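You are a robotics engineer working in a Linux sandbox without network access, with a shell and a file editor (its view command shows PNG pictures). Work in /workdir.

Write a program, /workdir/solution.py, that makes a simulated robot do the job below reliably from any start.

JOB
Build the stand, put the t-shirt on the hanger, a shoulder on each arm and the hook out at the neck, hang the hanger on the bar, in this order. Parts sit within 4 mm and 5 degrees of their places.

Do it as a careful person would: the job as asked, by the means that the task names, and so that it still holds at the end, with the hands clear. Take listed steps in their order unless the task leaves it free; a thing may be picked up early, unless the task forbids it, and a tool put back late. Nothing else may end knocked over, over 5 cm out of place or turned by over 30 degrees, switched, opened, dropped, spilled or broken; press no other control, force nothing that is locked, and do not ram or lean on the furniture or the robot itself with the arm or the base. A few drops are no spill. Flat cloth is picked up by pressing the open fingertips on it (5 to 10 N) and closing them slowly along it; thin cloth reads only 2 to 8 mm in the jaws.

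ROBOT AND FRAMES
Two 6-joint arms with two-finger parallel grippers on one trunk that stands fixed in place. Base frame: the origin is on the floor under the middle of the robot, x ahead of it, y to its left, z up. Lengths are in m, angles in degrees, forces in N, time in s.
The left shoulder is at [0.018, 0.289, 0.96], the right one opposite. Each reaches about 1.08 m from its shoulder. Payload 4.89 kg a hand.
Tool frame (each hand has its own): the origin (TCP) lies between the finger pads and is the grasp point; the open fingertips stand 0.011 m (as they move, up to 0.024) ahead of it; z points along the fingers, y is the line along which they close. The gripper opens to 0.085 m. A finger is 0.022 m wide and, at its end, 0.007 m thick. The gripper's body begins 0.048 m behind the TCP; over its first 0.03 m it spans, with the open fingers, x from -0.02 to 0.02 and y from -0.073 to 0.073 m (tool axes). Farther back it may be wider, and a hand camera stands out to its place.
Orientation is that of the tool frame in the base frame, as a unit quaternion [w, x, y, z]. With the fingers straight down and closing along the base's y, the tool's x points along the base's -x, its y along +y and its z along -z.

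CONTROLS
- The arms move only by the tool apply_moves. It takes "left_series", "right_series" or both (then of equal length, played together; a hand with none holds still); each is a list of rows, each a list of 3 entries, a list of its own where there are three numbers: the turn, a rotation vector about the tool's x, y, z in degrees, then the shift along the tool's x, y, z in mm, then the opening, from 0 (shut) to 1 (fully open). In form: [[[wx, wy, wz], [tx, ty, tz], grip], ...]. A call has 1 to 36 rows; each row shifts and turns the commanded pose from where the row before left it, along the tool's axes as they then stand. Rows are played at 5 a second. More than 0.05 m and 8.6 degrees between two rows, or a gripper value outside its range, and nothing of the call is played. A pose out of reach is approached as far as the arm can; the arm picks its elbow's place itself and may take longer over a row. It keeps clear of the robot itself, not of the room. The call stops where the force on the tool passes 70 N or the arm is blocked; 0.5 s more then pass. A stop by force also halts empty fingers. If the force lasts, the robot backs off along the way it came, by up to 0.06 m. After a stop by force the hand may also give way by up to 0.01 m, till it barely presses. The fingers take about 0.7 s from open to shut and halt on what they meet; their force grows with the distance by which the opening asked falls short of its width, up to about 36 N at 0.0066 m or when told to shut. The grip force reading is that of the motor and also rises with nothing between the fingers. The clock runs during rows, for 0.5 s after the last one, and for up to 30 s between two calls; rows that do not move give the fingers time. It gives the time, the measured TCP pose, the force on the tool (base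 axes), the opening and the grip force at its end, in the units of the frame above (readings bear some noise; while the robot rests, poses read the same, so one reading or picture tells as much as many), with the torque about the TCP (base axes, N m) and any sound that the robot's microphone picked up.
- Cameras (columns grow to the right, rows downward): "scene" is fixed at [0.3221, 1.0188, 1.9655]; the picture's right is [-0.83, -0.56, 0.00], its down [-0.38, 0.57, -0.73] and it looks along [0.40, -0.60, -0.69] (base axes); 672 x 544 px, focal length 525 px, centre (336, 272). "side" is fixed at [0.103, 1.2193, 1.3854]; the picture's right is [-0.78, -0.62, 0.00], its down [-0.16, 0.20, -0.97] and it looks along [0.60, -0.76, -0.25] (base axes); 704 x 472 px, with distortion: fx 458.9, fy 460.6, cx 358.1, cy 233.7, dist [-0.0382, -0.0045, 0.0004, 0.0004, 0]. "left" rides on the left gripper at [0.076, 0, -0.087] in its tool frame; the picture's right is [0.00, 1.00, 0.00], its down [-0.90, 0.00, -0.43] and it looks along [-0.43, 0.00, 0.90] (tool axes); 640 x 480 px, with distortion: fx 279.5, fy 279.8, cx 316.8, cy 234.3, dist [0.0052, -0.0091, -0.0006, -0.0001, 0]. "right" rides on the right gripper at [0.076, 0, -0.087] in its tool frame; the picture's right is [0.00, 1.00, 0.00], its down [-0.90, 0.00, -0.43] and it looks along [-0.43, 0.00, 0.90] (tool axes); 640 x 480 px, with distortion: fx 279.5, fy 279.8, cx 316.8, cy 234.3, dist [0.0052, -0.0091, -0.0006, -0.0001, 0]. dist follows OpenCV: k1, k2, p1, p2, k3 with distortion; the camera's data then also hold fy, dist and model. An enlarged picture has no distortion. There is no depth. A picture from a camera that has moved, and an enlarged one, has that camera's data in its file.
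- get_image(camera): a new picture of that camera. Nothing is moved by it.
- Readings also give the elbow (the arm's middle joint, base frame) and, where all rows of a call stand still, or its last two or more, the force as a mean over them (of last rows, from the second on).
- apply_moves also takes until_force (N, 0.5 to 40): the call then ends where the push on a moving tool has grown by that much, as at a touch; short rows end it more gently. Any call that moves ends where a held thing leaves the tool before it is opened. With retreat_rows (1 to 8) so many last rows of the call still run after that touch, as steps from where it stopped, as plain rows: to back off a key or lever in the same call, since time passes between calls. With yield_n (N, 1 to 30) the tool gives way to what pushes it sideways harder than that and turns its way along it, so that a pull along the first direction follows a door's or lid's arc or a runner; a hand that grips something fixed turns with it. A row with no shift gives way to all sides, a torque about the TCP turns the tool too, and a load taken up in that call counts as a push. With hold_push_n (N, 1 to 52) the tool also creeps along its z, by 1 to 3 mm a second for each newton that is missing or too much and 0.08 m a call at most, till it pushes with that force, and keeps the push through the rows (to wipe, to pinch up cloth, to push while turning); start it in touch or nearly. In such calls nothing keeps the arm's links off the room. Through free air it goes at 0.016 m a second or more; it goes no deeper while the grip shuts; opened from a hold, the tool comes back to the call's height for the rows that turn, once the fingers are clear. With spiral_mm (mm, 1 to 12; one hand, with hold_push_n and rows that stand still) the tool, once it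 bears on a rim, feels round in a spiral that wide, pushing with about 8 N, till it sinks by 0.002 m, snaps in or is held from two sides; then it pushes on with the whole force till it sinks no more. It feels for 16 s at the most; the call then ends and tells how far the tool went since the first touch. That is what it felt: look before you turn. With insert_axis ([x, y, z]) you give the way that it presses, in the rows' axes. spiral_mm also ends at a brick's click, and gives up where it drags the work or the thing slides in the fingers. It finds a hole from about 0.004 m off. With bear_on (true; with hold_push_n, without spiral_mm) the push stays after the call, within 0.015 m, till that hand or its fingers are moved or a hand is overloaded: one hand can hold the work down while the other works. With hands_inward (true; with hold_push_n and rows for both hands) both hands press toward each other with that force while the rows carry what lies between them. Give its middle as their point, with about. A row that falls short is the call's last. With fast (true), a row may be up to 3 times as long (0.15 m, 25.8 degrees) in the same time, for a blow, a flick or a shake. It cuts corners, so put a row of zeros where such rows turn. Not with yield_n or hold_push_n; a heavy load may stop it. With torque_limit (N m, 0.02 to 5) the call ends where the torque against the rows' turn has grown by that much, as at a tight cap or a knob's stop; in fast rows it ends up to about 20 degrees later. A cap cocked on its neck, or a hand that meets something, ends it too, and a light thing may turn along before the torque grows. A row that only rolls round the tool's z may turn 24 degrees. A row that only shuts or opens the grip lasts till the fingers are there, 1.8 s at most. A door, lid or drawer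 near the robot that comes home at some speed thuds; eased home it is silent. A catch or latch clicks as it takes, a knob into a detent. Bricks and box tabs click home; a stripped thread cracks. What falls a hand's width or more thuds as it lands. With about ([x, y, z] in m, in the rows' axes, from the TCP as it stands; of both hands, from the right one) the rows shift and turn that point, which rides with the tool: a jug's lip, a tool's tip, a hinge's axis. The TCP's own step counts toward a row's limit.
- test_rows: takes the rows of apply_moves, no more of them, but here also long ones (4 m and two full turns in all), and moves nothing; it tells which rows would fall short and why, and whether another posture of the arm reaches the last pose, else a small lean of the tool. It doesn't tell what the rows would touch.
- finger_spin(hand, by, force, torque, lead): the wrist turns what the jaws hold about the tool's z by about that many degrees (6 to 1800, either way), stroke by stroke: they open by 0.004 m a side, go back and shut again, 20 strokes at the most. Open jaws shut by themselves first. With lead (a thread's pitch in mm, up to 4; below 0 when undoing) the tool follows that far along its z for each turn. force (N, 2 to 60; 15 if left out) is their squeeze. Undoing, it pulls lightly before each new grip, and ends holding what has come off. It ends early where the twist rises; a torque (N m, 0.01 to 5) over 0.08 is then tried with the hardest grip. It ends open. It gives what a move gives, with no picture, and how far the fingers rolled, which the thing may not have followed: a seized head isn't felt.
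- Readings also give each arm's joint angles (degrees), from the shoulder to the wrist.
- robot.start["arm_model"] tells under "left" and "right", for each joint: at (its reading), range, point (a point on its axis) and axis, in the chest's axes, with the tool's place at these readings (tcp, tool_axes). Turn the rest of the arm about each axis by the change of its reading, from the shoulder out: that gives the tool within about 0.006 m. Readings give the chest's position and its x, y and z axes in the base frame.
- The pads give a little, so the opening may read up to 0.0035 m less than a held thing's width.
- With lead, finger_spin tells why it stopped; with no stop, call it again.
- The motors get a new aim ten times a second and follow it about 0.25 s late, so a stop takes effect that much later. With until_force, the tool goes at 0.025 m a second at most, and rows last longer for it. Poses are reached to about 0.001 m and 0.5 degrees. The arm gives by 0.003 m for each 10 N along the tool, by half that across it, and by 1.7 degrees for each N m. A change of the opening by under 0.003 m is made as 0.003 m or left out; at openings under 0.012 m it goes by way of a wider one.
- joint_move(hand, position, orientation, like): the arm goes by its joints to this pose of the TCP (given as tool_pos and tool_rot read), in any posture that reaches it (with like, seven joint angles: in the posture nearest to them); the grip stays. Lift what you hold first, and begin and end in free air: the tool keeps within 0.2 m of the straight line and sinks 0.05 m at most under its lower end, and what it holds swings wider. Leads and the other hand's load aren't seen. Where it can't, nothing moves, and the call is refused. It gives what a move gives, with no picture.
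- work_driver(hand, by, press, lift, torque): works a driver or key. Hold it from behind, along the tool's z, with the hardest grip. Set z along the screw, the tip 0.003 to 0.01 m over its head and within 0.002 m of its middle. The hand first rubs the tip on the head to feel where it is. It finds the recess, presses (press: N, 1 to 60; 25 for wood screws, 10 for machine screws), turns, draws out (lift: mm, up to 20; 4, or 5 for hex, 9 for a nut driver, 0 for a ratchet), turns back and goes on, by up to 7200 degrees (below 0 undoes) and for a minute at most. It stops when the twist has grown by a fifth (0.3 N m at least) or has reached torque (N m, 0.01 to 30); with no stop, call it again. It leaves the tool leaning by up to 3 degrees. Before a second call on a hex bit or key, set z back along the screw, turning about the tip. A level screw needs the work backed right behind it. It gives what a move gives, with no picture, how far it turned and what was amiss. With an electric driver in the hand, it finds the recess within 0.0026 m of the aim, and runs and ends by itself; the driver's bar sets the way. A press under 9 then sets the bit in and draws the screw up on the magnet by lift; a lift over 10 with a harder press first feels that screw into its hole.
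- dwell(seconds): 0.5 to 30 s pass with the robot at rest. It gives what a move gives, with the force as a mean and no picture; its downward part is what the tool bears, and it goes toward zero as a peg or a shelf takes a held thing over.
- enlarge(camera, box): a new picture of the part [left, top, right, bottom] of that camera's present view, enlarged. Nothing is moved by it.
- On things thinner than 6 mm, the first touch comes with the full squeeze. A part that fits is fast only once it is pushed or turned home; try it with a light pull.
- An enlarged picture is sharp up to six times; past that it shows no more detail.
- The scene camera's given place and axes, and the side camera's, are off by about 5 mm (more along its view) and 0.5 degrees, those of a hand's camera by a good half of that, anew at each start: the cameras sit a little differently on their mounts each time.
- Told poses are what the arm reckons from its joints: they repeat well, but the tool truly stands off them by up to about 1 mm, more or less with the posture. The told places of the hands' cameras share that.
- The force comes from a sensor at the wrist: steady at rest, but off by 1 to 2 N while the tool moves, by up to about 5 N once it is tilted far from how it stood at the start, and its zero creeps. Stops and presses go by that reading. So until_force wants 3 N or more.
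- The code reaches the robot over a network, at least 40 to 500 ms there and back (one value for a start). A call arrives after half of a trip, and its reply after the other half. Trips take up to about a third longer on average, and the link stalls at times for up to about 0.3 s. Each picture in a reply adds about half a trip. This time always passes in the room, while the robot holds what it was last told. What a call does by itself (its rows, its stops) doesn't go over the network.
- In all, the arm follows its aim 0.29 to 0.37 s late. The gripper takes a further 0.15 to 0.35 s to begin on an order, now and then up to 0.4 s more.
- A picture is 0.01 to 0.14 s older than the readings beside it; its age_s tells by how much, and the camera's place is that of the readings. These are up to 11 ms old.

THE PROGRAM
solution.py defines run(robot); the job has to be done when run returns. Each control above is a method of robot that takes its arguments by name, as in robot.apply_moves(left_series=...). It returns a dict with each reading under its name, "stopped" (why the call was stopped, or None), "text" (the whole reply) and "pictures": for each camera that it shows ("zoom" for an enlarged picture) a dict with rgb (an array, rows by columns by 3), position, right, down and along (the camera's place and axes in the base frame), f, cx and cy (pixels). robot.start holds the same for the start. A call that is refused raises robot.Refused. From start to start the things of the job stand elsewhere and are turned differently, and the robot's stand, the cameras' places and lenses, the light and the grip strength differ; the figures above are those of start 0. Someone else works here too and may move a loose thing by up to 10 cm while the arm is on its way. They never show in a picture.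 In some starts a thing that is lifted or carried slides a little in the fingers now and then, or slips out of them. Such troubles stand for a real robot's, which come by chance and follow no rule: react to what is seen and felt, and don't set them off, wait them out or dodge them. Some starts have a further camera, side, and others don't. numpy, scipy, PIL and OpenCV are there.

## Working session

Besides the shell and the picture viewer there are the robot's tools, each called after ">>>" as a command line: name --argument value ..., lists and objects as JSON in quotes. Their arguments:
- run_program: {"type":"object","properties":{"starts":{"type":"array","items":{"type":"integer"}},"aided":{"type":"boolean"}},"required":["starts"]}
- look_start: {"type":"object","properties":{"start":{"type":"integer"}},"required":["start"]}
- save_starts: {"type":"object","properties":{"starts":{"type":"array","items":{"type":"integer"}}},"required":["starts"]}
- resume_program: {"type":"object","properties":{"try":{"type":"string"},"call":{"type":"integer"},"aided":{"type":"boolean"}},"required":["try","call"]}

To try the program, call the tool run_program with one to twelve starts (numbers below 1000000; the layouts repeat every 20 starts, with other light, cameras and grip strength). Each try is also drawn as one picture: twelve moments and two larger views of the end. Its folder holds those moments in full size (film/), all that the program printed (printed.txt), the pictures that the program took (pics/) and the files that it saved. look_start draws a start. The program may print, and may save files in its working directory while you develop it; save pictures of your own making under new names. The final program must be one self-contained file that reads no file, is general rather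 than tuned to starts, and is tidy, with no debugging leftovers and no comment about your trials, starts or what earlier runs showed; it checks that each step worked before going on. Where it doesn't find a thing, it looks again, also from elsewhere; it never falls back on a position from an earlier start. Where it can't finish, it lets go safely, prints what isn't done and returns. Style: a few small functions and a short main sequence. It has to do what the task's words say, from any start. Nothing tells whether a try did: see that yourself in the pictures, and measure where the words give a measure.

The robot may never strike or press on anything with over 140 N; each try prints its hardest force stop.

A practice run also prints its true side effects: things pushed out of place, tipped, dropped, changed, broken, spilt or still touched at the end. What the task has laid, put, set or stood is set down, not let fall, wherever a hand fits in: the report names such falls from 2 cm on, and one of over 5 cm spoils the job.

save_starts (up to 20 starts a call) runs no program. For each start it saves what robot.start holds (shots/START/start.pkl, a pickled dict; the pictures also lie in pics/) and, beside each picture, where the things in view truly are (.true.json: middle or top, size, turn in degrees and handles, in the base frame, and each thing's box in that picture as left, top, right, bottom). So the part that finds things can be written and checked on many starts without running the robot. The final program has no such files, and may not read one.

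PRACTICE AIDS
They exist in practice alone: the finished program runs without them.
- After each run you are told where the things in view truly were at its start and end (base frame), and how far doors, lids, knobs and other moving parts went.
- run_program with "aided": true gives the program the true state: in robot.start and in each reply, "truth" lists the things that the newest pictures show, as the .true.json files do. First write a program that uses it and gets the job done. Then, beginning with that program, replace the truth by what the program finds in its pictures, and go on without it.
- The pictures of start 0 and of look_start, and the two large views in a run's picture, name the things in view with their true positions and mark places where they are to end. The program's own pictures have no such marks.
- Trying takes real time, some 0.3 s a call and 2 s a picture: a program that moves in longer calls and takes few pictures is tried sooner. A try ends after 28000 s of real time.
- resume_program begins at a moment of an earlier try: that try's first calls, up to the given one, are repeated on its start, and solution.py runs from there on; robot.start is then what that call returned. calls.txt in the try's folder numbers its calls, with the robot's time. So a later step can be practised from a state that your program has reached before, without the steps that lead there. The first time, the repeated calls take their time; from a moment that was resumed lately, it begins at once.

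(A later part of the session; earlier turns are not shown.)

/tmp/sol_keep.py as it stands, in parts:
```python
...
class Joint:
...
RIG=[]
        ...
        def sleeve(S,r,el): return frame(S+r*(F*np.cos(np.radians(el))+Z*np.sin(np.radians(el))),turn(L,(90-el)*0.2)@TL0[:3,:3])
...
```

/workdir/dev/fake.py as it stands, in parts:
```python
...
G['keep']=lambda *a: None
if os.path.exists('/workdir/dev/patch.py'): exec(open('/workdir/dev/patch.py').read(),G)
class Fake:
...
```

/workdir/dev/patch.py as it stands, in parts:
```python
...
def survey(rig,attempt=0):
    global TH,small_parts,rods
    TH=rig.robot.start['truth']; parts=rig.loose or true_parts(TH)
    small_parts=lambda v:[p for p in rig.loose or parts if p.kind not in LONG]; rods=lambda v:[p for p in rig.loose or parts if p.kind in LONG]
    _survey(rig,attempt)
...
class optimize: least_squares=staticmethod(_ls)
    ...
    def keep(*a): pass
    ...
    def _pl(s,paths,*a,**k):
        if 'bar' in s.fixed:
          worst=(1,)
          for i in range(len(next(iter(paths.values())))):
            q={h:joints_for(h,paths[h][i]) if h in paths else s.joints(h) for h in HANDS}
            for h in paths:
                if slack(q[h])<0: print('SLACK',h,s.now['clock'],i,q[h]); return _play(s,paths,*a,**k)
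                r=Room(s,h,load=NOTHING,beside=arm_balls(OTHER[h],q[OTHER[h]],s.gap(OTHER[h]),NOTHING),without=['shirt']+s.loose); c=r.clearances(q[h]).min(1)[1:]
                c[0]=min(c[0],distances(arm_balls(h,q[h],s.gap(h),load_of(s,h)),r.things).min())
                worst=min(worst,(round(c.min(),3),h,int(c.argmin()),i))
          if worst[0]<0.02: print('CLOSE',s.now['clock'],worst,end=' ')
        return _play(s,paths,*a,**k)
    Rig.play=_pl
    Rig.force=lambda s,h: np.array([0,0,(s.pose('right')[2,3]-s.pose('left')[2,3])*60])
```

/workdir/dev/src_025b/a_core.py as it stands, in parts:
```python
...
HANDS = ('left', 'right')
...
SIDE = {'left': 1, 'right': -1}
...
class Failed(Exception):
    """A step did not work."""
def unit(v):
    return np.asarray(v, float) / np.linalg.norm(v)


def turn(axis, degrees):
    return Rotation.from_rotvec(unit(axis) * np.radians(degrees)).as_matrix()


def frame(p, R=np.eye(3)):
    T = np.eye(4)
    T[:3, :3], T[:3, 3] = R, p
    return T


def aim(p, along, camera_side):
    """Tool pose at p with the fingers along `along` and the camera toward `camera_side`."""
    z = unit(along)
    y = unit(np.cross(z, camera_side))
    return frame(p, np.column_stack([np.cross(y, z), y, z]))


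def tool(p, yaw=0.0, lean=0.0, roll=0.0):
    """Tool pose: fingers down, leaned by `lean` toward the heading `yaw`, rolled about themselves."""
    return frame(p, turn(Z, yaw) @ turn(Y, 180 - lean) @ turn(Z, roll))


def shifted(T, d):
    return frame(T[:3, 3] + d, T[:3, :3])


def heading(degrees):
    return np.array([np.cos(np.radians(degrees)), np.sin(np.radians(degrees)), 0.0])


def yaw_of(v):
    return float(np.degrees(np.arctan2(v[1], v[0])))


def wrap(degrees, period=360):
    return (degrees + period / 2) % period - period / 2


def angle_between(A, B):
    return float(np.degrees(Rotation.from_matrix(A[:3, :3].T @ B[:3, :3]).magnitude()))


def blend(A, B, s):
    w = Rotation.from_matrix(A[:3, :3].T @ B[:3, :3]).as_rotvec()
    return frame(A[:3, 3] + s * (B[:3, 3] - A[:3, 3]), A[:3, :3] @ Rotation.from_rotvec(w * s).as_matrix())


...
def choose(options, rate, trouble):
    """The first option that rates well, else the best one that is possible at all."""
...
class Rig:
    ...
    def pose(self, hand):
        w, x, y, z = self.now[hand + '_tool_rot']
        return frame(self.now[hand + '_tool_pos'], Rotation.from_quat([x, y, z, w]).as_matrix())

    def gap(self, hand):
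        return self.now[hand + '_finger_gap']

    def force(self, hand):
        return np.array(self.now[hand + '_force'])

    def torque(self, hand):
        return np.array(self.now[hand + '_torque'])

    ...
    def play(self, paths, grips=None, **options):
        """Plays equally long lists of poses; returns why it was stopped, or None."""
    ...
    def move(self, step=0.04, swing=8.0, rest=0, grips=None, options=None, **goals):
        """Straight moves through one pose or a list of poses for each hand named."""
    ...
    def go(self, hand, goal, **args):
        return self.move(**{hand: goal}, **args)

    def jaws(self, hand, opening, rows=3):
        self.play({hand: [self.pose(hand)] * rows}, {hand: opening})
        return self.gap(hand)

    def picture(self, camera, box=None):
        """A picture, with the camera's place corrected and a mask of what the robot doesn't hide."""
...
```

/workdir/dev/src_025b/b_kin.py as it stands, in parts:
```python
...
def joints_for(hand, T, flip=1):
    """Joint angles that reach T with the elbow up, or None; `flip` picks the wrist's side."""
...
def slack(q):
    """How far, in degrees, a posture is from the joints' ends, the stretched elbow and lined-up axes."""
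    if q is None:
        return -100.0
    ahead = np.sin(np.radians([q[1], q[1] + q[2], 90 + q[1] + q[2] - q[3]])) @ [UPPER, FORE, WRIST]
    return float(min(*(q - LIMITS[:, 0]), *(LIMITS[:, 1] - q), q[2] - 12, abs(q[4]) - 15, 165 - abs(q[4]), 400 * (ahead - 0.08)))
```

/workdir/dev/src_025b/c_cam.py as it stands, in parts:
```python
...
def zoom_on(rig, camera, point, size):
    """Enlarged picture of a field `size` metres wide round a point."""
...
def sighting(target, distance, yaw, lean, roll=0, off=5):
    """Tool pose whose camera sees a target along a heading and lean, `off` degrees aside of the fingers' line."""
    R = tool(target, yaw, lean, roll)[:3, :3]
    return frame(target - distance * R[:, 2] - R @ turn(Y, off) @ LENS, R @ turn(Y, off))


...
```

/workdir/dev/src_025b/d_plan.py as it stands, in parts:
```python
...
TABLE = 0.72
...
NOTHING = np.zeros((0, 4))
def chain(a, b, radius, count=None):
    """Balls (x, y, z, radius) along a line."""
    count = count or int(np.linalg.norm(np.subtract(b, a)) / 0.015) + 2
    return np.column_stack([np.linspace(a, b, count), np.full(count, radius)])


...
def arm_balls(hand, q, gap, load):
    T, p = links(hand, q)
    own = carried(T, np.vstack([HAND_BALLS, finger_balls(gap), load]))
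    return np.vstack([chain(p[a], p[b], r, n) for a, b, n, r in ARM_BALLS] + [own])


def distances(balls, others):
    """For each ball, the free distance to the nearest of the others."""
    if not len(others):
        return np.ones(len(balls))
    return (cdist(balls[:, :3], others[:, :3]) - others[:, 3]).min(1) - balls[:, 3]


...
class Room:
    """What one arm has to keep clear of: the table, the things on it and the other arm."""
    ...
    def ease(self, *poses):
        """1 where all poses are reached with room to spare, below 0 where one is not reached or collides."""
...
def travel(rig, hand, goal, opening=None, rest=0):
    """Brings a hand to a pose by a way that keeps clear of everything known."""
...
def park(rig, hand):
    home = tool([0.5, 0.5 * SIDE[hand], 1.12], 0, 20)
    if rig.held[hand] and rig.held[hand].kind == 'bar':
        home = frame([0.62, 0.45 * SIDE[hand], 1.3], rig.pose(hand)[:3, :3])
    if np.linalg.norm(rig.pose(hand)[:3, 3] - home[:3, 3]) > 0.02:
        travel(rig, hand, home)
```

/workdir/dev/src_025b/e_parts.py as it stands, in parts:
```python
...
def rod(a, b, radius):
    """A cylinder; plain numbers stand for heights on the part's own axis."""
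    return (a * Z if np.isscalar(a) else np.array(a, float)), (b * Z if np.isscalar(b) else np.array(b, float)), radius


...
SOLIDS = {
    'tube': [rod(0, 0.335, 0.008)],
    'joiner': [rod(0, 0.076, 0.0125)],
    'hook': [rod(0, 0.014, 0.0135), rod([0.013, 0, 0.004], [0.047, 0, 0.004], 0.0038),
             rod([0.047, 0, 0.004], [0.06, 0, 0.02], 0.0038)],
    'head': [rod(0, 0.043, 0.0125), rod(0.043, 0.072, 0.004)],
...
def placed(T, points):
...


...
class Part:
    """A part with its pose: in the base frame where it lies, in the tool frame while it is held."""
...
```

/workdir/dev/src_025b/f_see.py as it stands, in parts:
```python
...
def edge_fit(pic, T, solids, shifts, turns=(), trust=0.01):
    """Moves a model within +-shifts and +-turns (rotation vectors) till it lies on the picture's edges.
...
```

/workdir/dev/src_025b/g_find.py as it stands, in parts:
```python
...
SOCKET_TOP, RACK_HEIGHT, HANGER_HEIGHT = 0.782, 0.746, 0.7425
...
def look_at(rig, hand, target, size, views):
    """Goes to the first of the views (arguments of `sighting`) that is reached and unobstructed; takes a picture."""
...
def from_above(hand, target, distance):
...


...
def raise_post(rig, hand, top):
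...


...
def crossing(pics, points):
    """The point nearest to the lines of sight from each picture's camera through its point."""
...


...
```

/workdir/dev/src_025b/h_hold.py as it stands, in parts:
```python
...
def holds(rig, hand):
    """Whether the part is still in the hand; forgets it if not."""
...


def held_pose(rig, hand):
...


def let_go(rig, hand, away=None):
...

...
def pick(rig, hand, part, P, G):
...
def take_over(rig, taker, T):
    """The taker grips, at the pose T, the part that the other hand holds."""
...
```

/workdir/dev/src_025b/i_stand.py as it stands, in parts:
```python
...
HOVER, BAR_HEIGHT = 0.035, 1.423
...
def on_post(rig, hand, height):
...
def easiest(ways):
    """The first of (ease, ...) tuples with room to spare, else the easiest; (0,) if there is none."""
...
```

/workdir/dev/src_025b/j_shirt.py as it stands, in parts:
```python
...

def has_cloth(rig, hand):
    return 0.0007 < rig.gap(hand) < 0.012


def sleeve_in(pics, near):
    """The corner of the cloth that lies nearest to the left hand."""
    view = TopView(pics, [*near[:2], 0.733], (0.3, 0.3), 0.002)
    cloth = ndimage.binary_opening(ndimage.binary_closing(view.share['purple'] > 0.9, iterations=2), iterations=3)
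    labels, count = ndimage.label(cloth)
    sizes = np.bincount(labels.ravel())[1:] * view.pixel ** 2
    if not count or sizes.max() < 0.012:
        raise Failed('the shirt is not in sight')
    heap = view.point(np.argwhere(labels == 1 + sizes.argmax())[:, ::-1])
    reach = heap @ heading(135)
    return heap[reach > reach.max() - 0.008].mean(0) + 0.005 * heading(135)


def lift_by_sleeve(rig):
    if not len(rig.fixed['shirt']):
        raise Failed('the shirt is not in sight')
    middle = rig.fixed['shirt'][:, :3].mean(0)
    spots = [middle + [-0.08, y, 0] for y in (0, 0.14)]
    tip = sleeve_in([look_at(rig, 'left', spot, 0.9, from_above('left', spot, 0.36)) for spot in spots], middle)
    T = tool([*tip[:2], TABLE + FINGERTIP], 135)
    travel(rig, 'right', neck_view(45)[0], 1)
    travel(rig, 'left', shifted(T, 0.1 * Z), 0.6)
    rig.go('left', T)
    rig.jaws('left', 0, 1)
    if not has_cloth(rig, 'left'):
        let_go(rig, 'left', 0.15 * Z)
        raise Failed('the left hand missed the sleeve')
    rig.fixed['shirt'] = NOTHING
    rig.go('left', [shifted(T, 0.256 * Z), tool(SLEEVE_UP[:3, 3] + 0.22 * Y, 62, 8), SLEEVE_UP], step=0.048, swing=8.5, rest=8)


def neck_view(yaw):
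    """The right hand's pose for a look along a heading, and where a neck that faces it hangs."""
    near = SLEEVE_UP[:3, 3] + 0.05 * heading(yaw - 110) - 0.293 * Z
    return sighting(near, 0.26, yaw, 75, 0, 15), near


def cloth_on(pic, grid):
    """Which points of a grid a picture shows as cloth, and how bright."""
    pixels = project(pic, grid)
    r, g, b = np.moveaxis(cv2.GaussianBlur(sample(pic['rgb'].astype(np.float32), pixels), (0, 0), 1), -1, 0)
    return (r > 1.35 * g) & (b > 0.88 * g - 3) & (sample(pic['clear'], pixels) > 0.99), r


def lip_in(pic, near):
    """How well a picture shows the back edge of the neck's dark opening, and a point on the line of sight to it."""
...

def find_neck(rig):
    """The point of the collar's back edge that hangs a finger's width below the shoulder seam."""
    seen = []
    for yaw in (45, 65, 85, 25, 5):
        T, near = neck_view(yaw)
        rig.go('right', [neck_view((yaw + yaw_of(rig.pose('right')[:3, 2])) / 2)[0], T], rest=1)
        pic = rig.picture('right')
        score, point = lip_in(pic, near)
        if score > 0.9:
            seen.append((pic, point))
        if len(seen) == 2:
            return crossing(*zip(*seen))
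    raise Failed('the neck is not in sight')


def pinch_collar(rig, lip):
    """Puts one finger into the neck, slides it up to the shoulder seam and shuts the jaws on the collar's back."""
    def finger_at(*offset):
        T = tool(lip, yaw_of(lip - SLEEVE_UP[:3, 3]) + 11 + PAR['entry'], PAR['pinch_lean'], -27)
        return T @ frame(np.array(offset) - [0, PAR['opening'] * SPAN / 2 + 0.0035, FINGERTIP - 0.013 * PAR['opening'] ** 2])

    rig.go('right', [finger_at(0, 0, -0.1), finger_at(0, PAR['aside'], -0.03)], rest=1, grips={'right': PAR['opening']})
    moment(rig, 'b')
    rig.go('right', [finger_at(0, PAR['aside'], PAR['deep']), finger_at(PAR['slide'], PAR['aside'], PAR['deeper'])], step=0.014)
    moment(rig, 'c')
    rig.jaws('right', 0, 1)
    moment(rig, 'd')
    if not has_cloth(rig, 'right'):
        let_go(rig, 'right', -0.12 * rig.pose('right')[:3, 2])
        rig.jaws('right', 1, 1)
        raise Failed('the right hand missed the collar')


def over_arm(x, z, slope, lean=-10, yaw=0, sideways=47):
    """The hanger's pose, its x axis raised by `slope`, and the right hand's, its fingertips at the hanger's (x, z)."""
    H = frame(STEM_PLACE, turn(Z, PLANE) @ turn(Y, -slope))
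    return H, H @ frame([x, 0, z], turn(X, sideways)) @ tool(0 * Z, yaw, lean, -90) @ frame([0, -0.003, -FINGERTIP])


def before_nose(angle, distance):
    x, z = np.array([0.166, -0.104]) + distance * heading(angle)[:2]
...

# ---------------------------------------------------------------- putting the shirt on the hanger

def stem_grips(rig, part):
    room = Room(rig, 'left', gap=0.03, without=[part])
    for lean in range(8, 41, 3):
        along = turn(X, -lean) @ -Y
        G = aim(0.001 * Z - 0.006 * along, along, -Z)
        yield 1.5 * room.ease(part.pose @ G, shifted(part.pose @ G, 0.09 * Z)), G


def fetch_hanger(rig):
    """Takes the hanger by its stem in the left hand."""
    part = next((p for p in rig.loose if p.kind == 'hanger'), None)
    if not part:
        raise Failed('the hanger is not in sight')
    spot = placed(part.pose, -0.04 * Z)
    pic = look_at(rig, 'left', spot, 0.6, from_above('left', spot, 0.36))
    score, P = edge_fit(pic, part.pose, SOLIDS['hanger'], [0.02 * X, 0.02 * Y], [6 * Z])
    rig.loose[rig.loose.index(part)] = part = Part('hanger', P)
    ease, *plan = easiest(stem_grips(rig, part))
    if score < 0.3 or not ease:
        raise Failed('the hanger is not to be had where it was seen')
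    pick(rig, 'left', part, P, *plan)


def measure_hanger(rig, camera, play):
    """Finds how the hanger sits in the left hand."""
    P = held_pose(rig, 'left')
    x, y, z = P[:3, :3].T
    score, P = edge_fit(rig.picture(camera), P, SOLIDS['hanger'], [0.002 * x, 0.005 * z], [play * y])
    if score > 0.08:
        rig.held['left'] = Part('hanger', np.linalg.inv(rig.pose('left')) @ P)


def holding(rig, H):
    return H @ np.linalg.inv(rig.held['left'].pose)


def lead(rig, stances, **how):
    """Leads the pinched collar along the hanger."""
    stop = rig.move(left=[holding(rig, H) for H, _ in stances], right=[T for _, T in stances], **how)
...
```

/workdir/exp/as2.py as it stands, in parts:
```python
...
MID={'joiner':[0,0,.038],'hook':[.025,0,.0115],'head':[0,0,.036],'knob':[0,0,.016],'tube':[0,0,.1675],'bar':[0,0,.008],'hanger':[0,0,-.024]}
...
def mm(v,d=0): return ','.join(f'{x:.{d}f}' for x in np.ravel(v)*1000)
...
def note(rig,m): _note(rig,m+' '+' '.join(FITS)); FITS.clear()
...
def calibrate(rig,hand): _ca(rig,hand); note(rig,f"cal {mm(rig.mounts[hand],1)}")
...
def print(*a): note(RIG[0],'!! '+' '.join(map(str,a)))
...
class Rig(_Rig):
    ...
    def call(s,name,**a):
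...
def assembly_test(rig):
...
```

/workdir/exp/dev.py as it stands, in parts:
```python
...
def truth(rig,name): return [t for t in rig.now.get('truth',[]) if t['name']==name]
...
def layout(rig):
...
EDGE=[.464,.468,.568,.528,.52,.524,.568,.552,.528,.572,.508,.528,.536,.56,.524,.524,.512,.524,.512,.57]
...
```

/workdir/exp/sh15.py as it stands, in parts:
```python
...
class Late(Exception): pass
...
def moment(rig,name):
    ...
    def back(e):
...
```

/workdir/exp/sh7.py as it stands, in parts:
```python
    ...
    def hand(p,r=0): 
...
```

```bash
cd /workdir && python3 - <<'E'
s=open('src/j_shirt.py').read()
def part(a,b): return s[s.index(a):s.index(b)]
new='''

# ---------------------------------------------------------------- spreading the shirt

SLEEVE_UP = tool([0.6, 0.24, 1.4], -20, 15, 28)
LIP = np.array([(-21, -26), (-8, -18), (0, 0), (11, 23)])  # the hanging neck's back edge, in mm to the right and down
FINGERTIP = 0.024
PAR = dict(deep=0.01, slide=0.03, height=0.06, ease=0.0, lean=48, roll=0, skew=-8, nose=0.024, side=0.04, over=1, settle=0.08, rho=0.045, last=0.055)


'''+part('def has_cloth','def lift_by_sleeve').replace("+ 0.005 * heading(135)","+ [-0.003, 0.009, 0]")+'''def lift_by_sleeve(rig):
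    if not len(rig.fixed['shirt']):
        raise Failed('the shirt is not in sight')
    middle = rig.fixed['shirt'][:, :3].mean(0)
    spots = [middle + [-0.08, y, 0] for y in (0, 0.14)]
    tip = sleeve_in([look_at(rig, 'left', spot, 0.9, from_above('left', spot, 0.36)) for spot in spots], middle)
    T = tool([*tip[:2], TABLE + FINGERTIP], 135)
    travel(rig, 'right', neck_view(70)[0], 1)
    travel(rig, 'left', shifted(T, 0.1 * Z), 0.6)
    rig.go('left', T, step=0.048)
    rig.jaws('left', 0, 1)
    if not has_cloth(rig, 'left'):
        let_go(rig, 'left', 0.15 * Z)
        raise Failed('the left hand missed the sleeve')
    rig.fixed['shirt'] = NOTHING
    rig.go('left', [shifted(T, 0.256 * Z), tool(SLEEVE_UP[:3, 3] + 0.12 * Y, 45, 8), SLEEVE_UP], step=0.048, swing=8.5, rest=8)


def neck_view(yaw):
    """The right hand's pose for a look along a heading, and where the neck should hang."""
    near = SLEEVE_UP[:3, 3] + [0, -0.05, -0.3]
    return sighting(near, 0.24, yaw, 80, 0, 15), near


'''+part('def cloth_on','def find_neck')+'''def find_neck(rig):
    """The middle of the collar's back edge."""
    seen = []
    for yaw in (70, 40):
        T, near = neck_view(yaw)
        if seen:
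            rig.go('right', T, step=0.048)
        pic = rig.picture('right')
        seen.append((pic, lip_in(pic, near)[1]))
    return crossing(*zip(*seen))


def pinch_collar(rig, neck):
    """Puts one finger into the neck, slides it down toward the shoulder seam and shuts the jaws on the collar's back."""
    yaw = yaw_of(neck - SLEEVE_UP[:3, 3] - [0.002, 0.008, 0]) + 132
    T = tool(neck + PAR['deep'] * heading(yaw), yaw, 90, -25)
    rig.go('right', [T @ frame(-0.09 * Z), T @ frame(-0.05 * Z)], step=0.048, grips={'right': 0.27})
    moment(rig, 'b')
    rig.go('right', [T, T @ frame(0.012 * Y), T @ frame([PAR['slide'], 0.012, -0.003])], step=0.015)
    rig.jaws('right', 0, 1)
    moment(rig, 'd')
    if not has_cloth(rig, 'right'):
        let_go(rig, 'right', -0.12 * rig.pose('right')[:3, 2])
        raise Failed('the right hand missed the collar')


def bench(rig):
    """Where the collar is laid down: x runs toward the hem, y toward the sleeve that the left hand holds."""
    left, right = (rig.sockets[hand] for hand in HANDS)
    return frame([(left[0] + right[0]) / 2 - 0.3, 0.02, TABLE], turn(Z, yaw_of(left - right) - 90 + PAR['skew']))


def collar_up(rig):
    return bench(rig) @ tool([PAR['ease'], 0, PAR['height'] + FINGERTIP], 90, PAR['lean'], PAR['roll'])


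def lay_down(rig):
    """Lays the shirt on its front, with the neck toward the robot, and lets go of the sleeve."""
    span = np.linalg.norm((rig.pose('left') - rig.pose('right'))[:3, 3]) - 0.012
    wide, W = np.sqrt(span ** 2 - 0.1 ** 2) - 0.01, bench(rig)
    low = 0.025 if PAR['ease'] else PAR['height']
    way = [(0.155, 0.52, 0), (0.19, 0.36, 0), (0.185, 0.245, 0), (0.09, 0.11 + low, 0.4), (0, low, 1)]
    left = [W @ tool([x + 0.1 * f, wide, FINGERTIP + max(z - 0.1 * (1 - f), 0.03)], -25, 30, 30 - 60 * f) for x, z, f in way]
    right = [W @ tool([x, 0, FINGERTIP + z], 80 + 10 * f, 25) for x, z, f in way]
    rig.move(step=0.048, swing=8.5, rest=3, left=[shifted(blend(rig.pose('left'), left[0], 0.4), [0, 0.04, 0.03]), left[0]],
             right=[blend(rig.pose('right'), right[0], 0.5), right[0]])
    rig.move(step=0.03, left=left[1:] + left[-1:], right=right[1:] + [collar_up(rig)])
    rig.jaws('left', 0.6, 1)
    rig.go('left', shifted(left[-1], [-0.03, 0.04, 0.1]), step=0.048)
    if not has_cloth(rig, 'right'):
        raise Failed('the collar slipped')
'''
open('src/j_shirt.py','w').write(new)
open('src/k_hanger.py','w').write('''

# ---------------------------------------------------------------- putting the shirt on the hanger

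NOSE = np.array([0.166, -0.104])  # the middle of the bend at the end of the hanger's second arm
HOOK_BACK = np.array([-0.022, 0, 0.042])
HOOK_SEAT = np.array([-0.001, 0, 0.0635])


def stem_grip(lean):
    along = turn(X, -lean) @ -Y
    return aim(0.001 * Z - 0.006 * along, along, Z)


def stem_grips(rig, part):
    """(ease, pose, grip); the jaws may come down a little askew, and then turn the hanger to that pose."""
    room = Room(rig, 'left', gap=0.03, without=[part])
    for lean, twist in product(range(6, 41, 2), (0, 3, -3, 6, -6, 9, -9)):
        P, G = part.pose @ frame(0 * Z, turn(Y, twist)), stem_grip(lean)
        q = joints_for('left', shifted(P @ G, 0.09 * Z))
        yield min(3.5 * room.ease(P @ G, shifted(P @ G, 0.09 * Z)), 0 if q is None else (q[2] - 12) / 12), P, G


def fetch_hanger(rig):
    """Takes the hanger by its stem in the left hand."""
    part = next((p for p in rig.loose if p.kind == 'hanger'), None)
    if not part:
        raise Failed('the hanger is not in sight')
    spot = placed(part.pose, -0.04 * Z)
    pic = look_at(rig, 'left', spot, 0.6, from_above('left', spot, 0.36))
    score, P = edge_fit(pic, part.pose, SOLIDS['hanger'], [0.02 * X, 0.02 * Y], [6 * Z])
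    rig.loose[rig.loose.index(part)] = part = Part('hanger', P)
    ease, *plan = easiest(stem_grips(rig, part))
    if score < 0.3 or not ease:
        raise Failed('the hanger is not to be had where it was seen')
    pick(rig, 'left', part, *plan)


def measure_hook(rig, hand, camera, pivot):
    """Finds how the hanger has slid and turned about the point at which a hand holds it."""
    P = held_pose(rig, hand) @ frame(pivot)
    x, y, z = P[:3, :3].T
    hook = [(a - pivot, b - pivot, r) for a, b, r in SOLIDS['hanger'][-8:]]
    score, P = edge_fit(zoom_on(rig, camera, placed(P, 0.04 * Z - pivot), 0.14), P, hook, [0.004 * x, 0.006 * z], [12 * y])
    if score > 0.3:
        rig.held[hand] = Part('hanger', np.linalg.inv(rig.pose(hand)) @ P @ frame(-pivot))


def holding(rig, hand, H):
    return H @ np.linalg.inv(rig.held[hand].pose)


def lead(rig, stances, **how):
    """Moves the hanger and the pinched collar through pairs of poses."""
    stop = rig.move(left=[holding(rig, 'left', H) for H, _ in stances], right=[T for _, T in stances], **how)
    if stop or not has_cloth(rig, 'right') or not holds(rig, 'left'):
        raise Failed(f'the collar does not follow: {stop}')


def level_hanger(rig, x, y, z, yaw):
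    """The hanger lying level with its first tip at a point of the bench, pointing along `yaw`."""
    return bench(rig) @ frame([x, y, z], turn(Z, yaw + 180) @ turn(X, 90)) @ frame([0.184, 0, 0.104])


def stance(H, x, z, above, yaw, lean=52):
    """The hanger's pose, and the right hand's over its point (x, z), at `yaw` to the way in which the first arm points."""
    return H, tool(placed(H, [x, above, z]), yaw_of(-H[:3, 0]) + yaw, lean)


def thread_way(rig):
    T, side, low = collar_up(rig), PAR['side'], PAR['nose']
    return [(level_hanger(rig, -0.06, side - 0.01, low, 30), T), (level_hanger(rig, 0.03, side + 0.005, low, 30), T),
            (level_hanger(rig, 0.085, 0.09, 0.03, 45), T), stance(level_hanger(rig, 0.105, 0.17, 0.03, 62), -0.03, -0.13, 0.04, 30),
            stance(level_hanger(rig, 0.12, 0.26, 0.03, 75), 0.06, -0.125 if PAR['over'] else -0.15, 0.036, 18)]


def thread(rig):
    """Pushes the hanger's first arm through the neck into the left sleeve."""
    measure_hook(rig, 'left', 'left', 0 * Z)
    way = thread_way(rig)
    travel(rig, 'left', shifted(holding(rig, 'left', way[0][0]), 0.03 * Z))
    lead(rig, way[:1])
    moment(rig, 'e')
    lead(rig, way[1:3], step=0.02)
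    moment(rig, 'f')
    lead(rig, way[3:], step=0.02)
    moment(rig, 'h')


def crux_way(rig):
    H = level_hanger(rig, 0.12, 0.26, 0.085, 75)
    round_nose = [stance(H, *(NOSE + PAR['rho'] * heading(-90 - yaw)[:2] + 0.005 * heading(-yaw)[:2]), -0.004, max(yaw, -90))
                  for yaw in (-25, -50, -75, -100)]
    along_bar = [stance(H, 0.11, -0.118, 0.033, 15), stance(H, 0.16, -0.118, 0.033, 8), stance(H, 0.162, -0.146, 0.025, 5)] if PAR['over'] else \\
        [stance(H, 0.07, -0.15, 0.02, 15), stance(H, 0.11, -0.146, -0.004, 12)]
    return [along_bar + [stance(H, 0.162, -0.102 - PAR['rho'], -0.004, 3)], round_nose[:2], round_nose[2:],
            [stance(H, 0.19, -0.059, -0.004, -90), stance(H, 0.15, -0.036, 0, -85)]]


def over_second_arm(rig):
    """Stretches the collar round the end of the hanger's second arm and draws it up to the hook."""
    slack_force = rig.force('right')
    for name, way in zip('ijkl', crux_way(rig)):
        lead(rig, way, step=0.015, swing=7)
        moment(rig, name)
        if name == 'j' and np.linalg.norm(rig.force('right') - slack_force) < 10:
            raise Failed('the hanger did not go into the neck')
    H = level_hanger(rig, 0.12, 0.26, 0.026, 75) if PAR['settle'] else way[0][0]
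    lead(rig, [stance(H, 0.14, -0.03, 0.03, -70), stance(H @ frame(PAR['settle'] * X), PAR['last'], -0.02, 0.03, -45, 58)], step=0.02)
    moment(rig, 'p')
    rig.jaws('right', 0.3, 1)
    rig.go('right', shifted(rig.pose('right') @ frame(-0.1 * Z), 0.04 * Z), step=0.03)


# ---------------------------------------------------------------- hanging it up

def pass_hanger(rig):
    """Lifts the dressed hanger and passes it to the right hand, which takes the hook's back between its flat pads."""
    start = held_pose(rig, 'left')
    x, yaw = bench(rig)[0, 3], yaw_of(-start[:3, 0]) - 180
    way = [frame([x, 0.12, z], turn(Z, yaw + f * (10 - yaw)) @ turn(X, tilt)) for z, f, tilt in ((0.95, 0.1, 65), (1.15, 0.5, 45), (1.3, 1, 35))]
    along = turn(Y, 20) @ X
    T = way[-1] @ aim(HOOK_BACK - 0.011 * along, along, -Z)
    rig.move(step=0.048, swing=8.5, left=[holding(rig, 'left', H) for H in way],
             right=[tool([x - 0.1, -0.25, 1], 0, 55), tool([x - 0.15, -0.2, 1.3], 10, 65), shifted(T @ frame(-0.1 * Z), [0, -0.06, 0.04])])
    moment(rig, 'q')
    take_over(rig, 'right', T)
    moment(rig, 'r')
    let_go(rig, 'left', -0.1 * rig.pose('left')[:3, 2])


def measure_rail(rig):
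    """The pose of the bar's middle, with y along it."""
    left, right = (on_post(rig, hand, BAR_HEIGHT) for hand in HANDS)
    B = frame((left + right) / 2, turn(Z, yaw_of(left - right) - 90))
    pic = look_at(rig, 'left', B[:3, 3], 0.3, [(0.3, yaw, lean, 0, 25) for lean in (125, 115) for yaw in (-25, -35, -15, -45)])
    score, B = edge_fit(pic, B, [rod([0, y, 0], [0, y + 0.05, 0], 0.008) for y in (-0.1, -0.05, 0, 0.05)], [0.05 * B[:3, 0]], [6 * Z])
    if score < 0.2:
        raise Failed('the bar is not seen where it should be')
    return B


def hanging_way(P):
    """The hanger's poses as its hook goes over a point of the bar."""
    return [P @ frame(0 * Z, turn(Y, -tilt)) @ frame(-np.array([x, 0, z])) for x, z, tilt in
            ((0.26, 0.02, 0), (0.06, 0.02, 10), (0.018, 0.025, 10), (0.006, 0.04, 10), (0.002, 0.054, 8), (-0.001, 0.063, 6))]


def hang_up(rig, B):
    room = Room(rig, 'right', load=NOTHING, beside=NOTHING, without=['bar'])
    spots = (B @ frame(-off * Y, turn(Z, yaw)) for off in np.arange(0, 0.11, 0.02) for yaw in (15, 25, 5))
    way = hanging_way(choose(spots, lambda P: room.ease(*(holding(rig, 'right', H) for H in hanging_way(P))), 'the bar is out of reach'))
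    rig.go('right', [holding(rig, 'right', H) for H in way[:2]], step=0.03)
    moment(rig, 's')
    rig.go('right', [holding(rig, 'right', H) for H in way[2:]], step=0.008)
    moment(rig, 't')
    let_go(rig, 'right', -0.12 * rig.pose('right')[:3, 2])
''')
E
grep -n "def mv" -A4 exp/common.py; grep -n "FAST" exp/common.py | head -2
python3 - <<'E'
exec(open('/workdir/dev/lib.py').read())
F=heading(45);L=heading(135);along=unit(-0.45*L-0.89*Z); out=np.cross(along,F); out*=np.sign(out@-L)
T=tool(0*Z,45,90,-25); print(along@T[:3,:3],out@T[:3,:3])
for d in (-25,-100):
    print(np.array([-0.166,-0.104])-0.045*heading(d+90)[:2]-0.005*heading(d)[:2], NOSE + 0.045 * heading(-90 - d)[:2] + 0.005 * heading(-d)[:2])
E
```

```text
24:def mv(rig,**a):
25-    goals={h:a[h] for h in HANDS if h in a}
26-    for h,g in goals.items():
27-        at=rig.pose(h)
28-        for T in (g if isinstance(g,list) else [g]):
23:FAST=dict(step=0.048,swing=8.5)
33:    a={**FAST,**a}
[ 0.9995 -0.0318 -0.    ] [-0.0318 -0.9995 -0.    ]
[-0.1895 -0.1427] [ 0.1895 -0.1427]
[-0.2094 -0.0913] [ 0.2094 -0.0913]
```

```bash
cd /workdir && python3 - <<'E'
s=open('src/j_shirt.py').read()
s=s.replace("[T, T @ frame(0.012 * Y), T @ frame([PAR['slide'], 0.012, -0.003])]","[T, T @ frame(-0.012 * Y), T @ frame([PAR['slide'], -0.013, -0.003])]")
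open('src/j_shirt.py','w').write(s)
E
cat > exp/sh16.py <<'E'
import os,glob
T0=time.time(); CAP=56*60; TAG=['']
class Late(Exception): pass
def shirt(rig): return (truth(rig,'t-shirt') or [None])[0]
def tell(rig,m):
    s=shirt(rig); h=truth(rig,'hanger'); extra=''; T=rig.pose('right'); hand='left' if rig.held['left'] else 'right'
    if rig.held[hand]:
        H=held_pose(rig,hand); R=H[:3,:3]
        extra=f" tcp [{mm((T[:3,3]-H[:3,3])@R)}] FL {rig.force('left')@R} TL {rig.torque('left')@R}"
        if h: extra+=f" hanger [{mm((h[0]['centre']-placed(H,MID['hanger']))@R)}] tilt {h[0]['tilt']} dyaw {wrap(h[0]['yaw']-yaw_of(-R[:,0])):.0f}"
        if s: extra+=f" neckH [{mm((s['neck']-H[:3,3])@R)}] sl {[mm((c-H[:3,3])@R) for c in np.array(s['own_corners'][2*(m not in 'qrstwxyz'):])]}"
    elif s: extra=f" sl {[mm(c-T[:3,3]) for c in np.array(s['own_corners'])]}"
    with np.printoptions(precision=2): note(rig,f"{TAG[0]}{m} gaps {rig.gap('left')} {rig.gap('right')} F {rig.force('right')} neckR [{s and mm((s['neck']-T[:3,3])@T[:3,:3])}]{extra}")
def moment(rig,name):
    if name not in 'ik': keep(rig,TAG[0]+name+'_right',rig.picture('right'))
    if name in 'rt': keep(rig,TAG[0]+name+'_left',rig.picture('left'))
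    if name in 'fhpq': keep(rig,TAG[0]+name+'_scene',zoom_on(rig,'scene',rig.pose('right')[:3,3]+[0.08,0.1,-0.05],0.7))
    tell(rig,name)
    if time.time()-T0>CAP: raise Late
_si=sleeve_in
def sleeve_in(pics,near):
    rig=RIG[0]; p=np.array(shirt(rig)['corners'][0])
    for k,q in enumerate(pics): keep(rig,f'heap{k}',q)
    try: tip=_si(pics,near)
    except Exception as e: note(rig,f'sleeve {e!r}'); return p
    note(rig,f'sleeve err [{mm(tip-p)}]')
    return tip if np.linalg.norm((tip-p)[:2])<0.003 else p
_li=lip_in
def lip_in(pic,near):
    rig=RIG[0]; keep(rig,f"neck{rig.now['clock']:.0f}",pic)
    if 'DRY' in globals(): return 0,near+rig.random.normal(size=3)*0.01
    s,p=_li(pic,near); FITS.append(f'{s:.2f}'); return s,p
_fn=find_neck
def find_neck(rig):
    m=_fn(rig)
    N=np.array(shirt(rig)['neck']) if 'DRY' not in globals() else SLEEVE_UP[:3,3]+[0,-0.052,-0.316]
    az=yaw_of(N-SLEEVE_UP[:3,3]-[0.002,0.008,0]); R=turn(Z,az)
    note(rig,f"neck az {az:.0f} at [{mm((N-SLEEVE_UP[:3,3])@R)}] lip [{mm((m-N)@R)}]")
    return N
_mh=measure_hook
def measure_hook(rig,hand,camera,pivot):
    a=rig.held[hand].pose; _mh(rig,hand,camera,pivot); D=np.linalg.inv(a)@rig.held[hand].pose
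    note(rig,f"measured [{mm(D[:3,3],1)}] {np.degrees(Rotation.from_matrix(D[:3,:3]).as_rotvec())} lean {np.degrees(np.arcsin(a[2,2])):.0f}")
def virtual_stand(rig):
    for h in HANDS: raise_post(rig,h,1.462); rig.fixed[h,'hook']=chain(on_post(rig,h,1.12),on_post(rig,h,1.12)+0.06*SIDE[h]*Y,0.012)
    rig.fixed['bar'] = chain(*(on_post(rig, h, BAR_HEIGHT) for h in HANDS), 0.02)
def clear_table(rig,edge):
    ts=rig.robot.start['truth']; ys=[t['centre'][1] for t in ts if t['name']=='t-shirt'][0]
    for h in HANDS: park(rig,h)
    for h in HANDS:
        for t in ts:
            c=np.array(t['centre'])
            if t['name'] in ('tube joiner','side hook','post head','end knob') and -0.3<c[1]<ys-0.14 and h==HANDS[int(c[1]<0)]:
                T=tool([c[0],c[1],0.87],wrap(t['yaw'],180) if t['name']=='side hook' else 0)
                rig.go(h,[T,shifted(T,-0.124*Z)],grips={h:0.55},step=0.048,swing=8.5); rig.jaws(h,0,1)
                rig.go(h,[T,tool([edge-0.09,c[1],0.87],0)],step=0.048,swing=8.5); rig.jaws(h,0.55,1)
        rig.go(h,tool([0.5,0.5*SIDE[h],1.12],0,20),step=0.048)
VARIANTS={1:{},
 10:dict(height=0.05,ease=0.03,over=0),
 11:dict(slide=0.04,height=0.045,nose=0.022,settle=0),
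 16:dict(slide=0.02,height=0.07,nose=0.028,over=0,settle=0.1),
 5:dict(height=0.055,ease=0.02,roll=-25,rho=0.042,last=0.045),
 12:dict(slide=0.035,height=0.06,roll=20,side=0.05,over=0,settle=0.06),
 13:dict(slide=0.025,height=0.045,ease=0.03,side=0.03,nose=0.022,rho=0.048),
 2:dict(slide=0.035,height=0.065,ease=0.015,lean=55,settle=0,last=0.045),
 18:dict(slide=0.04,height=0.055,lean=40,side=0.05)}
def again(rig,step,changes,undo=None):
    for k,change in enumerate(changes+[None]):
        TAG[0]=str(k) if k else ''
        try: step(); break
        except Failed as e:
            if change is None: raise
            print(e)
            if undo: undo(e)
            PAR.update(change)
    TAG[0]=''
def show(rig,name):
    keep(rig,name+'_left',rig.picture('left')); tell(rig,name)
    if time.time()-T0>CAP: raise Late
def true_hanger(rig):
    t=(truth(rig,'hanger') or [t for t in rig.robot.start['truth'] if t['name']=='hanger'])[0]
    H=frame(np.r_[t['centre'][:2],HANGER_HEIGHT]+0.024*heading(t['yaw']+90),turn(Z,t['yaw']+180)@turn(X,90))
    seen=[p for p in rig.loose if p.kind=='hanger']
    if not seen or np.linalg.norm((seen[0].pose-H)[:3,3])>0.015 or angle_between(seen[0].pose,H)>5:
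        note(rig,f"hanger seen {[(p.score,(p.pose-H)[:3,3],angle_between(p.pose,H)) for p in seen]}"); rig.loose=[p for p in rig.loose if p.kind!='hanger']+[Part('hanger',H)]
def present(rig):
    H=frame([bench(rig)[0,3]+0.02,0.02,1.33],turn(Z,30))
    rig.move(right=holding(rig,'right',H),left=sighting(H[:3,3]-0.06*Z,0.33,-50,80,0,15),step=0.048,swing=8.5,rest=2)
    measure_hook(rig,'right','left',HOOK_BACK)
    return H
def bare_test(rig):
    true_hanger(rig); B=measure_rail(rig); note(rig,f"rail {B[:3,3]} {yaw_of(B[:3,0]):.1f} {truth(rig,'top bar')[:1] and truth(rig,'top bar')[0]['centre']}")
    fetch_hanger(rig); measure_hook(rig,'left','left',0*Z)
    travel(rig,'left',holding(rig,'left',level_hanger(rig,0.12,0.26,0.085,75)))
    pass_hanger(rig); present(rig); show(rig,'z'); hang_up(rig,B); rig.call('dwell',seconds=3); show(rig,'w')
def shirt_test(rig,n,built=False):
    PAR.update(VARIANTS.get(n,{})); note(rig,str(VARIANTS.get(n)))
    if not built:
        for h in HANDS: calibrate(rig,h)
        clear_table(rig,EDGE[n]); survey(rig); virtual_stand(rig); rig.loose=[p for p in rig.loose if p.kind=='hanger']
    true_hanger(rig)
    again(rig,lambda:lift_by_sleeve(rig),[{}])
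    again(rig,lambda:pinch_collar(rig,find_neck(rig)),[dict(slide=0.015,deep=0.014)])
    lay_down(rig); W=bench(rig)
    rig.go('left',sighting(placed(W,[0.02,0.05,0.03]),0.22,-40,50,0,15),step=0.048,swing=8.5); show(rig,'mouth')
    again(rig,lambda:fetch_hanger(rig),[{}])
    thread(rig); over_second_arm(rig); pass_hanger(rig)
    H=present(rig); show(rig,'z'); at=lambda R=np.eye(3),d=0*Z: holding(rig,'right',shifted(H@frame(0*Z,R),d))
    rig.play({'right':[at(d=z*Z) for z in (0.04,0.04,-0.04,-0.04,0.04,0.04,-0.04,-0.04,0,0,0)]},fast=True); show(rig,'x')
    rig.go('right',[at(turn(Y,a)) for a in (-25,0)],rest=2); show(rig,'y')
    if 'DRY' in globals(): hang_up(rig,measure_rail(rig))
def run(robot):
    rig=Rig(robot); n=layout(rig); built=n in (0,4,6,19) and 'DRY' not in globals()
    if built:
        assembly_test(rig)
        if 'bar' not in rig.fixed or any(rig.held.values()): return
    try: bare_test(rig) if built else shirt_test(rig,n,built)
    except (Failed,Late) as e: print('GAVE UP',repr(e))
E
python3 - <<'E'
s=open('/workdir/dev/patch.py').read()
s=s.replace("    Rig.force=lambda s,h: np.array([0,0,(s.pose('right')[2,3]-s.pose('left')[2,3])*60])","    Rig.force=lambda s,h: np.array([0,0,s.now['clock']*10])\n    _mom=moment\n    def moment(rig,name): print(f'<{name} {rig.now[\"clock\"]:.0f}>',end=' ')")
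s=s.replace("if worst[0]<0.02: print('CLOSE',s.now['clock'],worst,end=' ')","if worst[0]<0.015: print('CLOSE',float(worst[0]),*worst[1:],end='; ')")
open('/workdir/dev/patch.py','w').write(s)
s=open('/workdir/dev/fake.py').read().replace('[-600:]','[-900:]'); open('/workdir/dev/fake.py','w').write(s)
E
./build.sh exp/dev.py exp/as2.py exp/sh16.py; python3 dev/fake.py 1 2 6 18
```

```text
1 ok 184.9 calls 81 cpu 1 <b 102> <d 105> haL-0/102r <e 142> CLOSE 0.008 left 1 8; <f 144> CLOSE 0.012 left 1 0; <h 147> <i 150> <j 152> <k 154> <l 156> CLOSE 0.005 left 1 6; <p 159> CLOSE 0.005 right 1 0; CLOSE -0.051 right 2 4; CLOSE -0.055 right 2 0; <q 166> haR46/70 <r 172> GAVE UP Failed('the left camera has no view of [ 0.85 -0.19  1.42]')

2 ok 194.4 calls 86 cpu 1 <b 99> <d 102> haL-2/116r <e 139> CLOSE 0.003 left 1 8; <f 142> CLOSE 0.004 left 1 0; <h 144> <i 147> <j 150> <k 152> <l 154> CLOSE -0.003 left 1 6; <p 156> CLOSE -0.003 right 1 0; CLOSE -0.003 right 1 0; SLACK left 158.4 20 [-8.73   2.66  88.294 59.507 11.943 57.389]
<q 164> haR46/70 <r 169> SLACK left 169.0 0 [ -9.046  -3.139 101.235 104.098   9.05   96.078]
SLACK left 170.1 0 [-11.499  -4.217  97.846  84.253   9.123  80.506]
<s 188> CLOSE -0.009 right 0 12; <t 192> CLOSE -0.009 right 0 0; CLOSE 0.012 right 0 0; 
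6 <b 92> <d 96> 
run:1895 > shirt_test:1882 > lay_down:1519 > move:160 > _pl:64 > arm_balls:352 > links:202 TypeError("'NoneType' object is not subscriptable")
18 <b 100> <d 103> 
run:1895 > shirt_test:1882 > lay_down:1519 > move:160 > _pl:64 > arm_balls:352 > links:202 TypeError("'NoneType' object is not subscriptable")2 left t=158.4 bad [ -9.046  -3.139 101.235 104.098   9.05   96.078]
2 left t=163.5 bad [ -9.046  -3.139 101.235 104.098   9.05   96.078]
2 left t=164.6 bad [ -9.046  -3.139 101.235 104.098   9.05   96.078]
2 left t=168.1 bad [ -9.046  -3.139 101.235 104.098   9.05   96.078]
2 left t=169.0 bad [ -9.046  -3.139 101.235 104.098   9.05   96.078]
2 left t=170.1 bad [-21.476  -0.953  83.838  31.407  14.547  37.616]
```

```bash
cd /workdir && python3 - <<'E'
s=open('/workdir/dev/patch.py').read()
s=s.replace("""            for h in paths:
                if slack(q[h])<0: print('SLACK',h,s.now['clock'],i,q[h]); return _play(s,paths,*a,**k)
""","""            for h in HANDS:
                if slack(q[h])<0: print('SLACK',h,s.now['clock'],i,q[h]); return _play(s,paths,*a,**k)
            for h in paths:
""")
open('/workdir/dev/patch.py','w').write(s)
E
cat > /tmp/k3.py <<'E'
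exec(open('/workdir/dev/lib.py').read())
def cl(TL,TR,gl=0.006,gr=0.03):
    a,b=joints_for('left',TL),joints_for('right',TR)
    if a is None or b is None: return -1,-1,-1
    A,B=arm_balls('left',a,gl,NOTHING),arm_balls('right',b,gr,NOTHING)
    return round(slack(a)),round(slack(b)),round(1000*distances(A,B).min())
along = turn(Y, 20) @ X; G2=aim(HOOK_BACK - 0.011 * along, along, -Z)
for y in (0.1,0,-0.08):
  for yaw in (0,10,20,30):
    print(y,yaw,[(tilt,tuple(np.min([cl((H:=frame([x,y,1.3],turn(Z,yaw)@turn(X,tilt)))@stem_grip(L),H@G2@frame(-b*Z)) for L in (6,26) for x in (0.55,0.65) for b in (0,0.1)],0).tolist())) for tilt in (35,45,55,65)])
E
python3 /tmp/k3.py
```

```text
0.1 0 [(35, (-4, 34, 24)), (45, (5, 38, 24)), (55, (14, 41, 24)), (65, (24, 43, 24))]
0.1 10 [(35, (-6, 51, 24)), (45, (4, 56, 24)), (55, (15, 53, 24)), (65, (25, 49, 24))]
0.1 20 [(35, (1, 57, 24)), (45, (9, 54, 24)), (55, (19, 50, 24)), (65, (28, 46, 24))]
0.1 30 [(35, (12, 54, 24)), (45, (18, 48, 24)), (55, (26, 43, 24)), (65, (34, 40, 24))]
0 0 [(35, (-5, 43, 24)), (45, (5, 48, 24)), (55, (15, 47, 24)), (65, (25, 43, 24))]
0 10 [(35, (2, 51, 24)), (45, (9, 47, 24)), (55, (18, 43, 24)), (65, (28, 39, 24))]
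0 20 [(35, (12, 49, 24)), (45, (18, 45, 24)), (55, (25, 42, 24)), (65, (33, 38, 24))]
0 30 [(35, (5, 40, 24)), (45, (15, 34, 24)), (55, (22, 28, 24)), (65, (26, 23, 24))]
-0.08 0 [(35, (-1, 48, 24)), (45, (8, 44, 24)), (55, (17, 40, 24)), (65, (16, 36, 24))]
-0.08 10 [(35, (9, 45, 24)), (45, (15, 41, 24)), (55, (23, 38, 24)), (65, (25, 34, 24))]
-0.08 20 [(35, (6, 43, 24)), (45, (17, 35, 24)), (55, (25, 28, 24)), (65, (30, 22, 24))]
-0.08 30 [(35, (2, 23, 24)), (45, (9, 16, 24)), (55, (15, 10, 24)), (65, (19, 5, 24))]
```

```bash
cd /workdir && cat >> /tmp/k3.py <<'E'
print()
H=frame([0.6,0.02,0.72],turn(Z,-8))@frame([0.12,0.26,0.026], turn(Z, 75 + 180) @ turn(X, 90)) @ frame([0.184, 0, 0.104])@frame(0.08*X)
for last in (0.045,0.06):
  for lean in (52,60):
    print(last,lean,[(yaw,[cl(H@stem_grip(L),stance(H,last,-0.02,0.03,yaw,lean)[1],gr=0.025)[2] for L in (6,16,26)]) for yaw in (-60,-45,-30,-15,0)], arm_balls('right',joints_for('right',stance(H,last,-0.02,0.03,-30,lean)[1]),0.02,NOTHING)[:,2:].dot([1,-1]).min())
E
python3 /tmp/k3.py | tail -4
```

```text
0.045 52 [(-60, [-10, -9, -9]), (-45, [-6, -6, -8]), (-30, [-3, -5, -5]), (-15, [-2, -2, -4]), (0, [-2, 1, -5])] 0.7395059535397699
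0.045 60 [(-60, [-9, -8, -10]), (-45, [-4, -7, -9]), (-30, [-4, -6, -6]), (-15, [-3, -4, -3]), (0, [0, 0, -1])] 0.7218519422934607
0.06 52 [(-60, [-2, 4, 2]), (-45, [2, 5, 4]), (-30, [4, 7, 6]), (-15, [6, 10, 5]), (0, [8, 11, 4])] 0.7395059535397702
0.06 60 [(-60, [3, 4, 2]), (-45, [6, 4, 3]), (-30, [7, 6, 5]), (-15, [9, 9, 7]), (0, [12, 12, 5])] 0.7218519422934605
```

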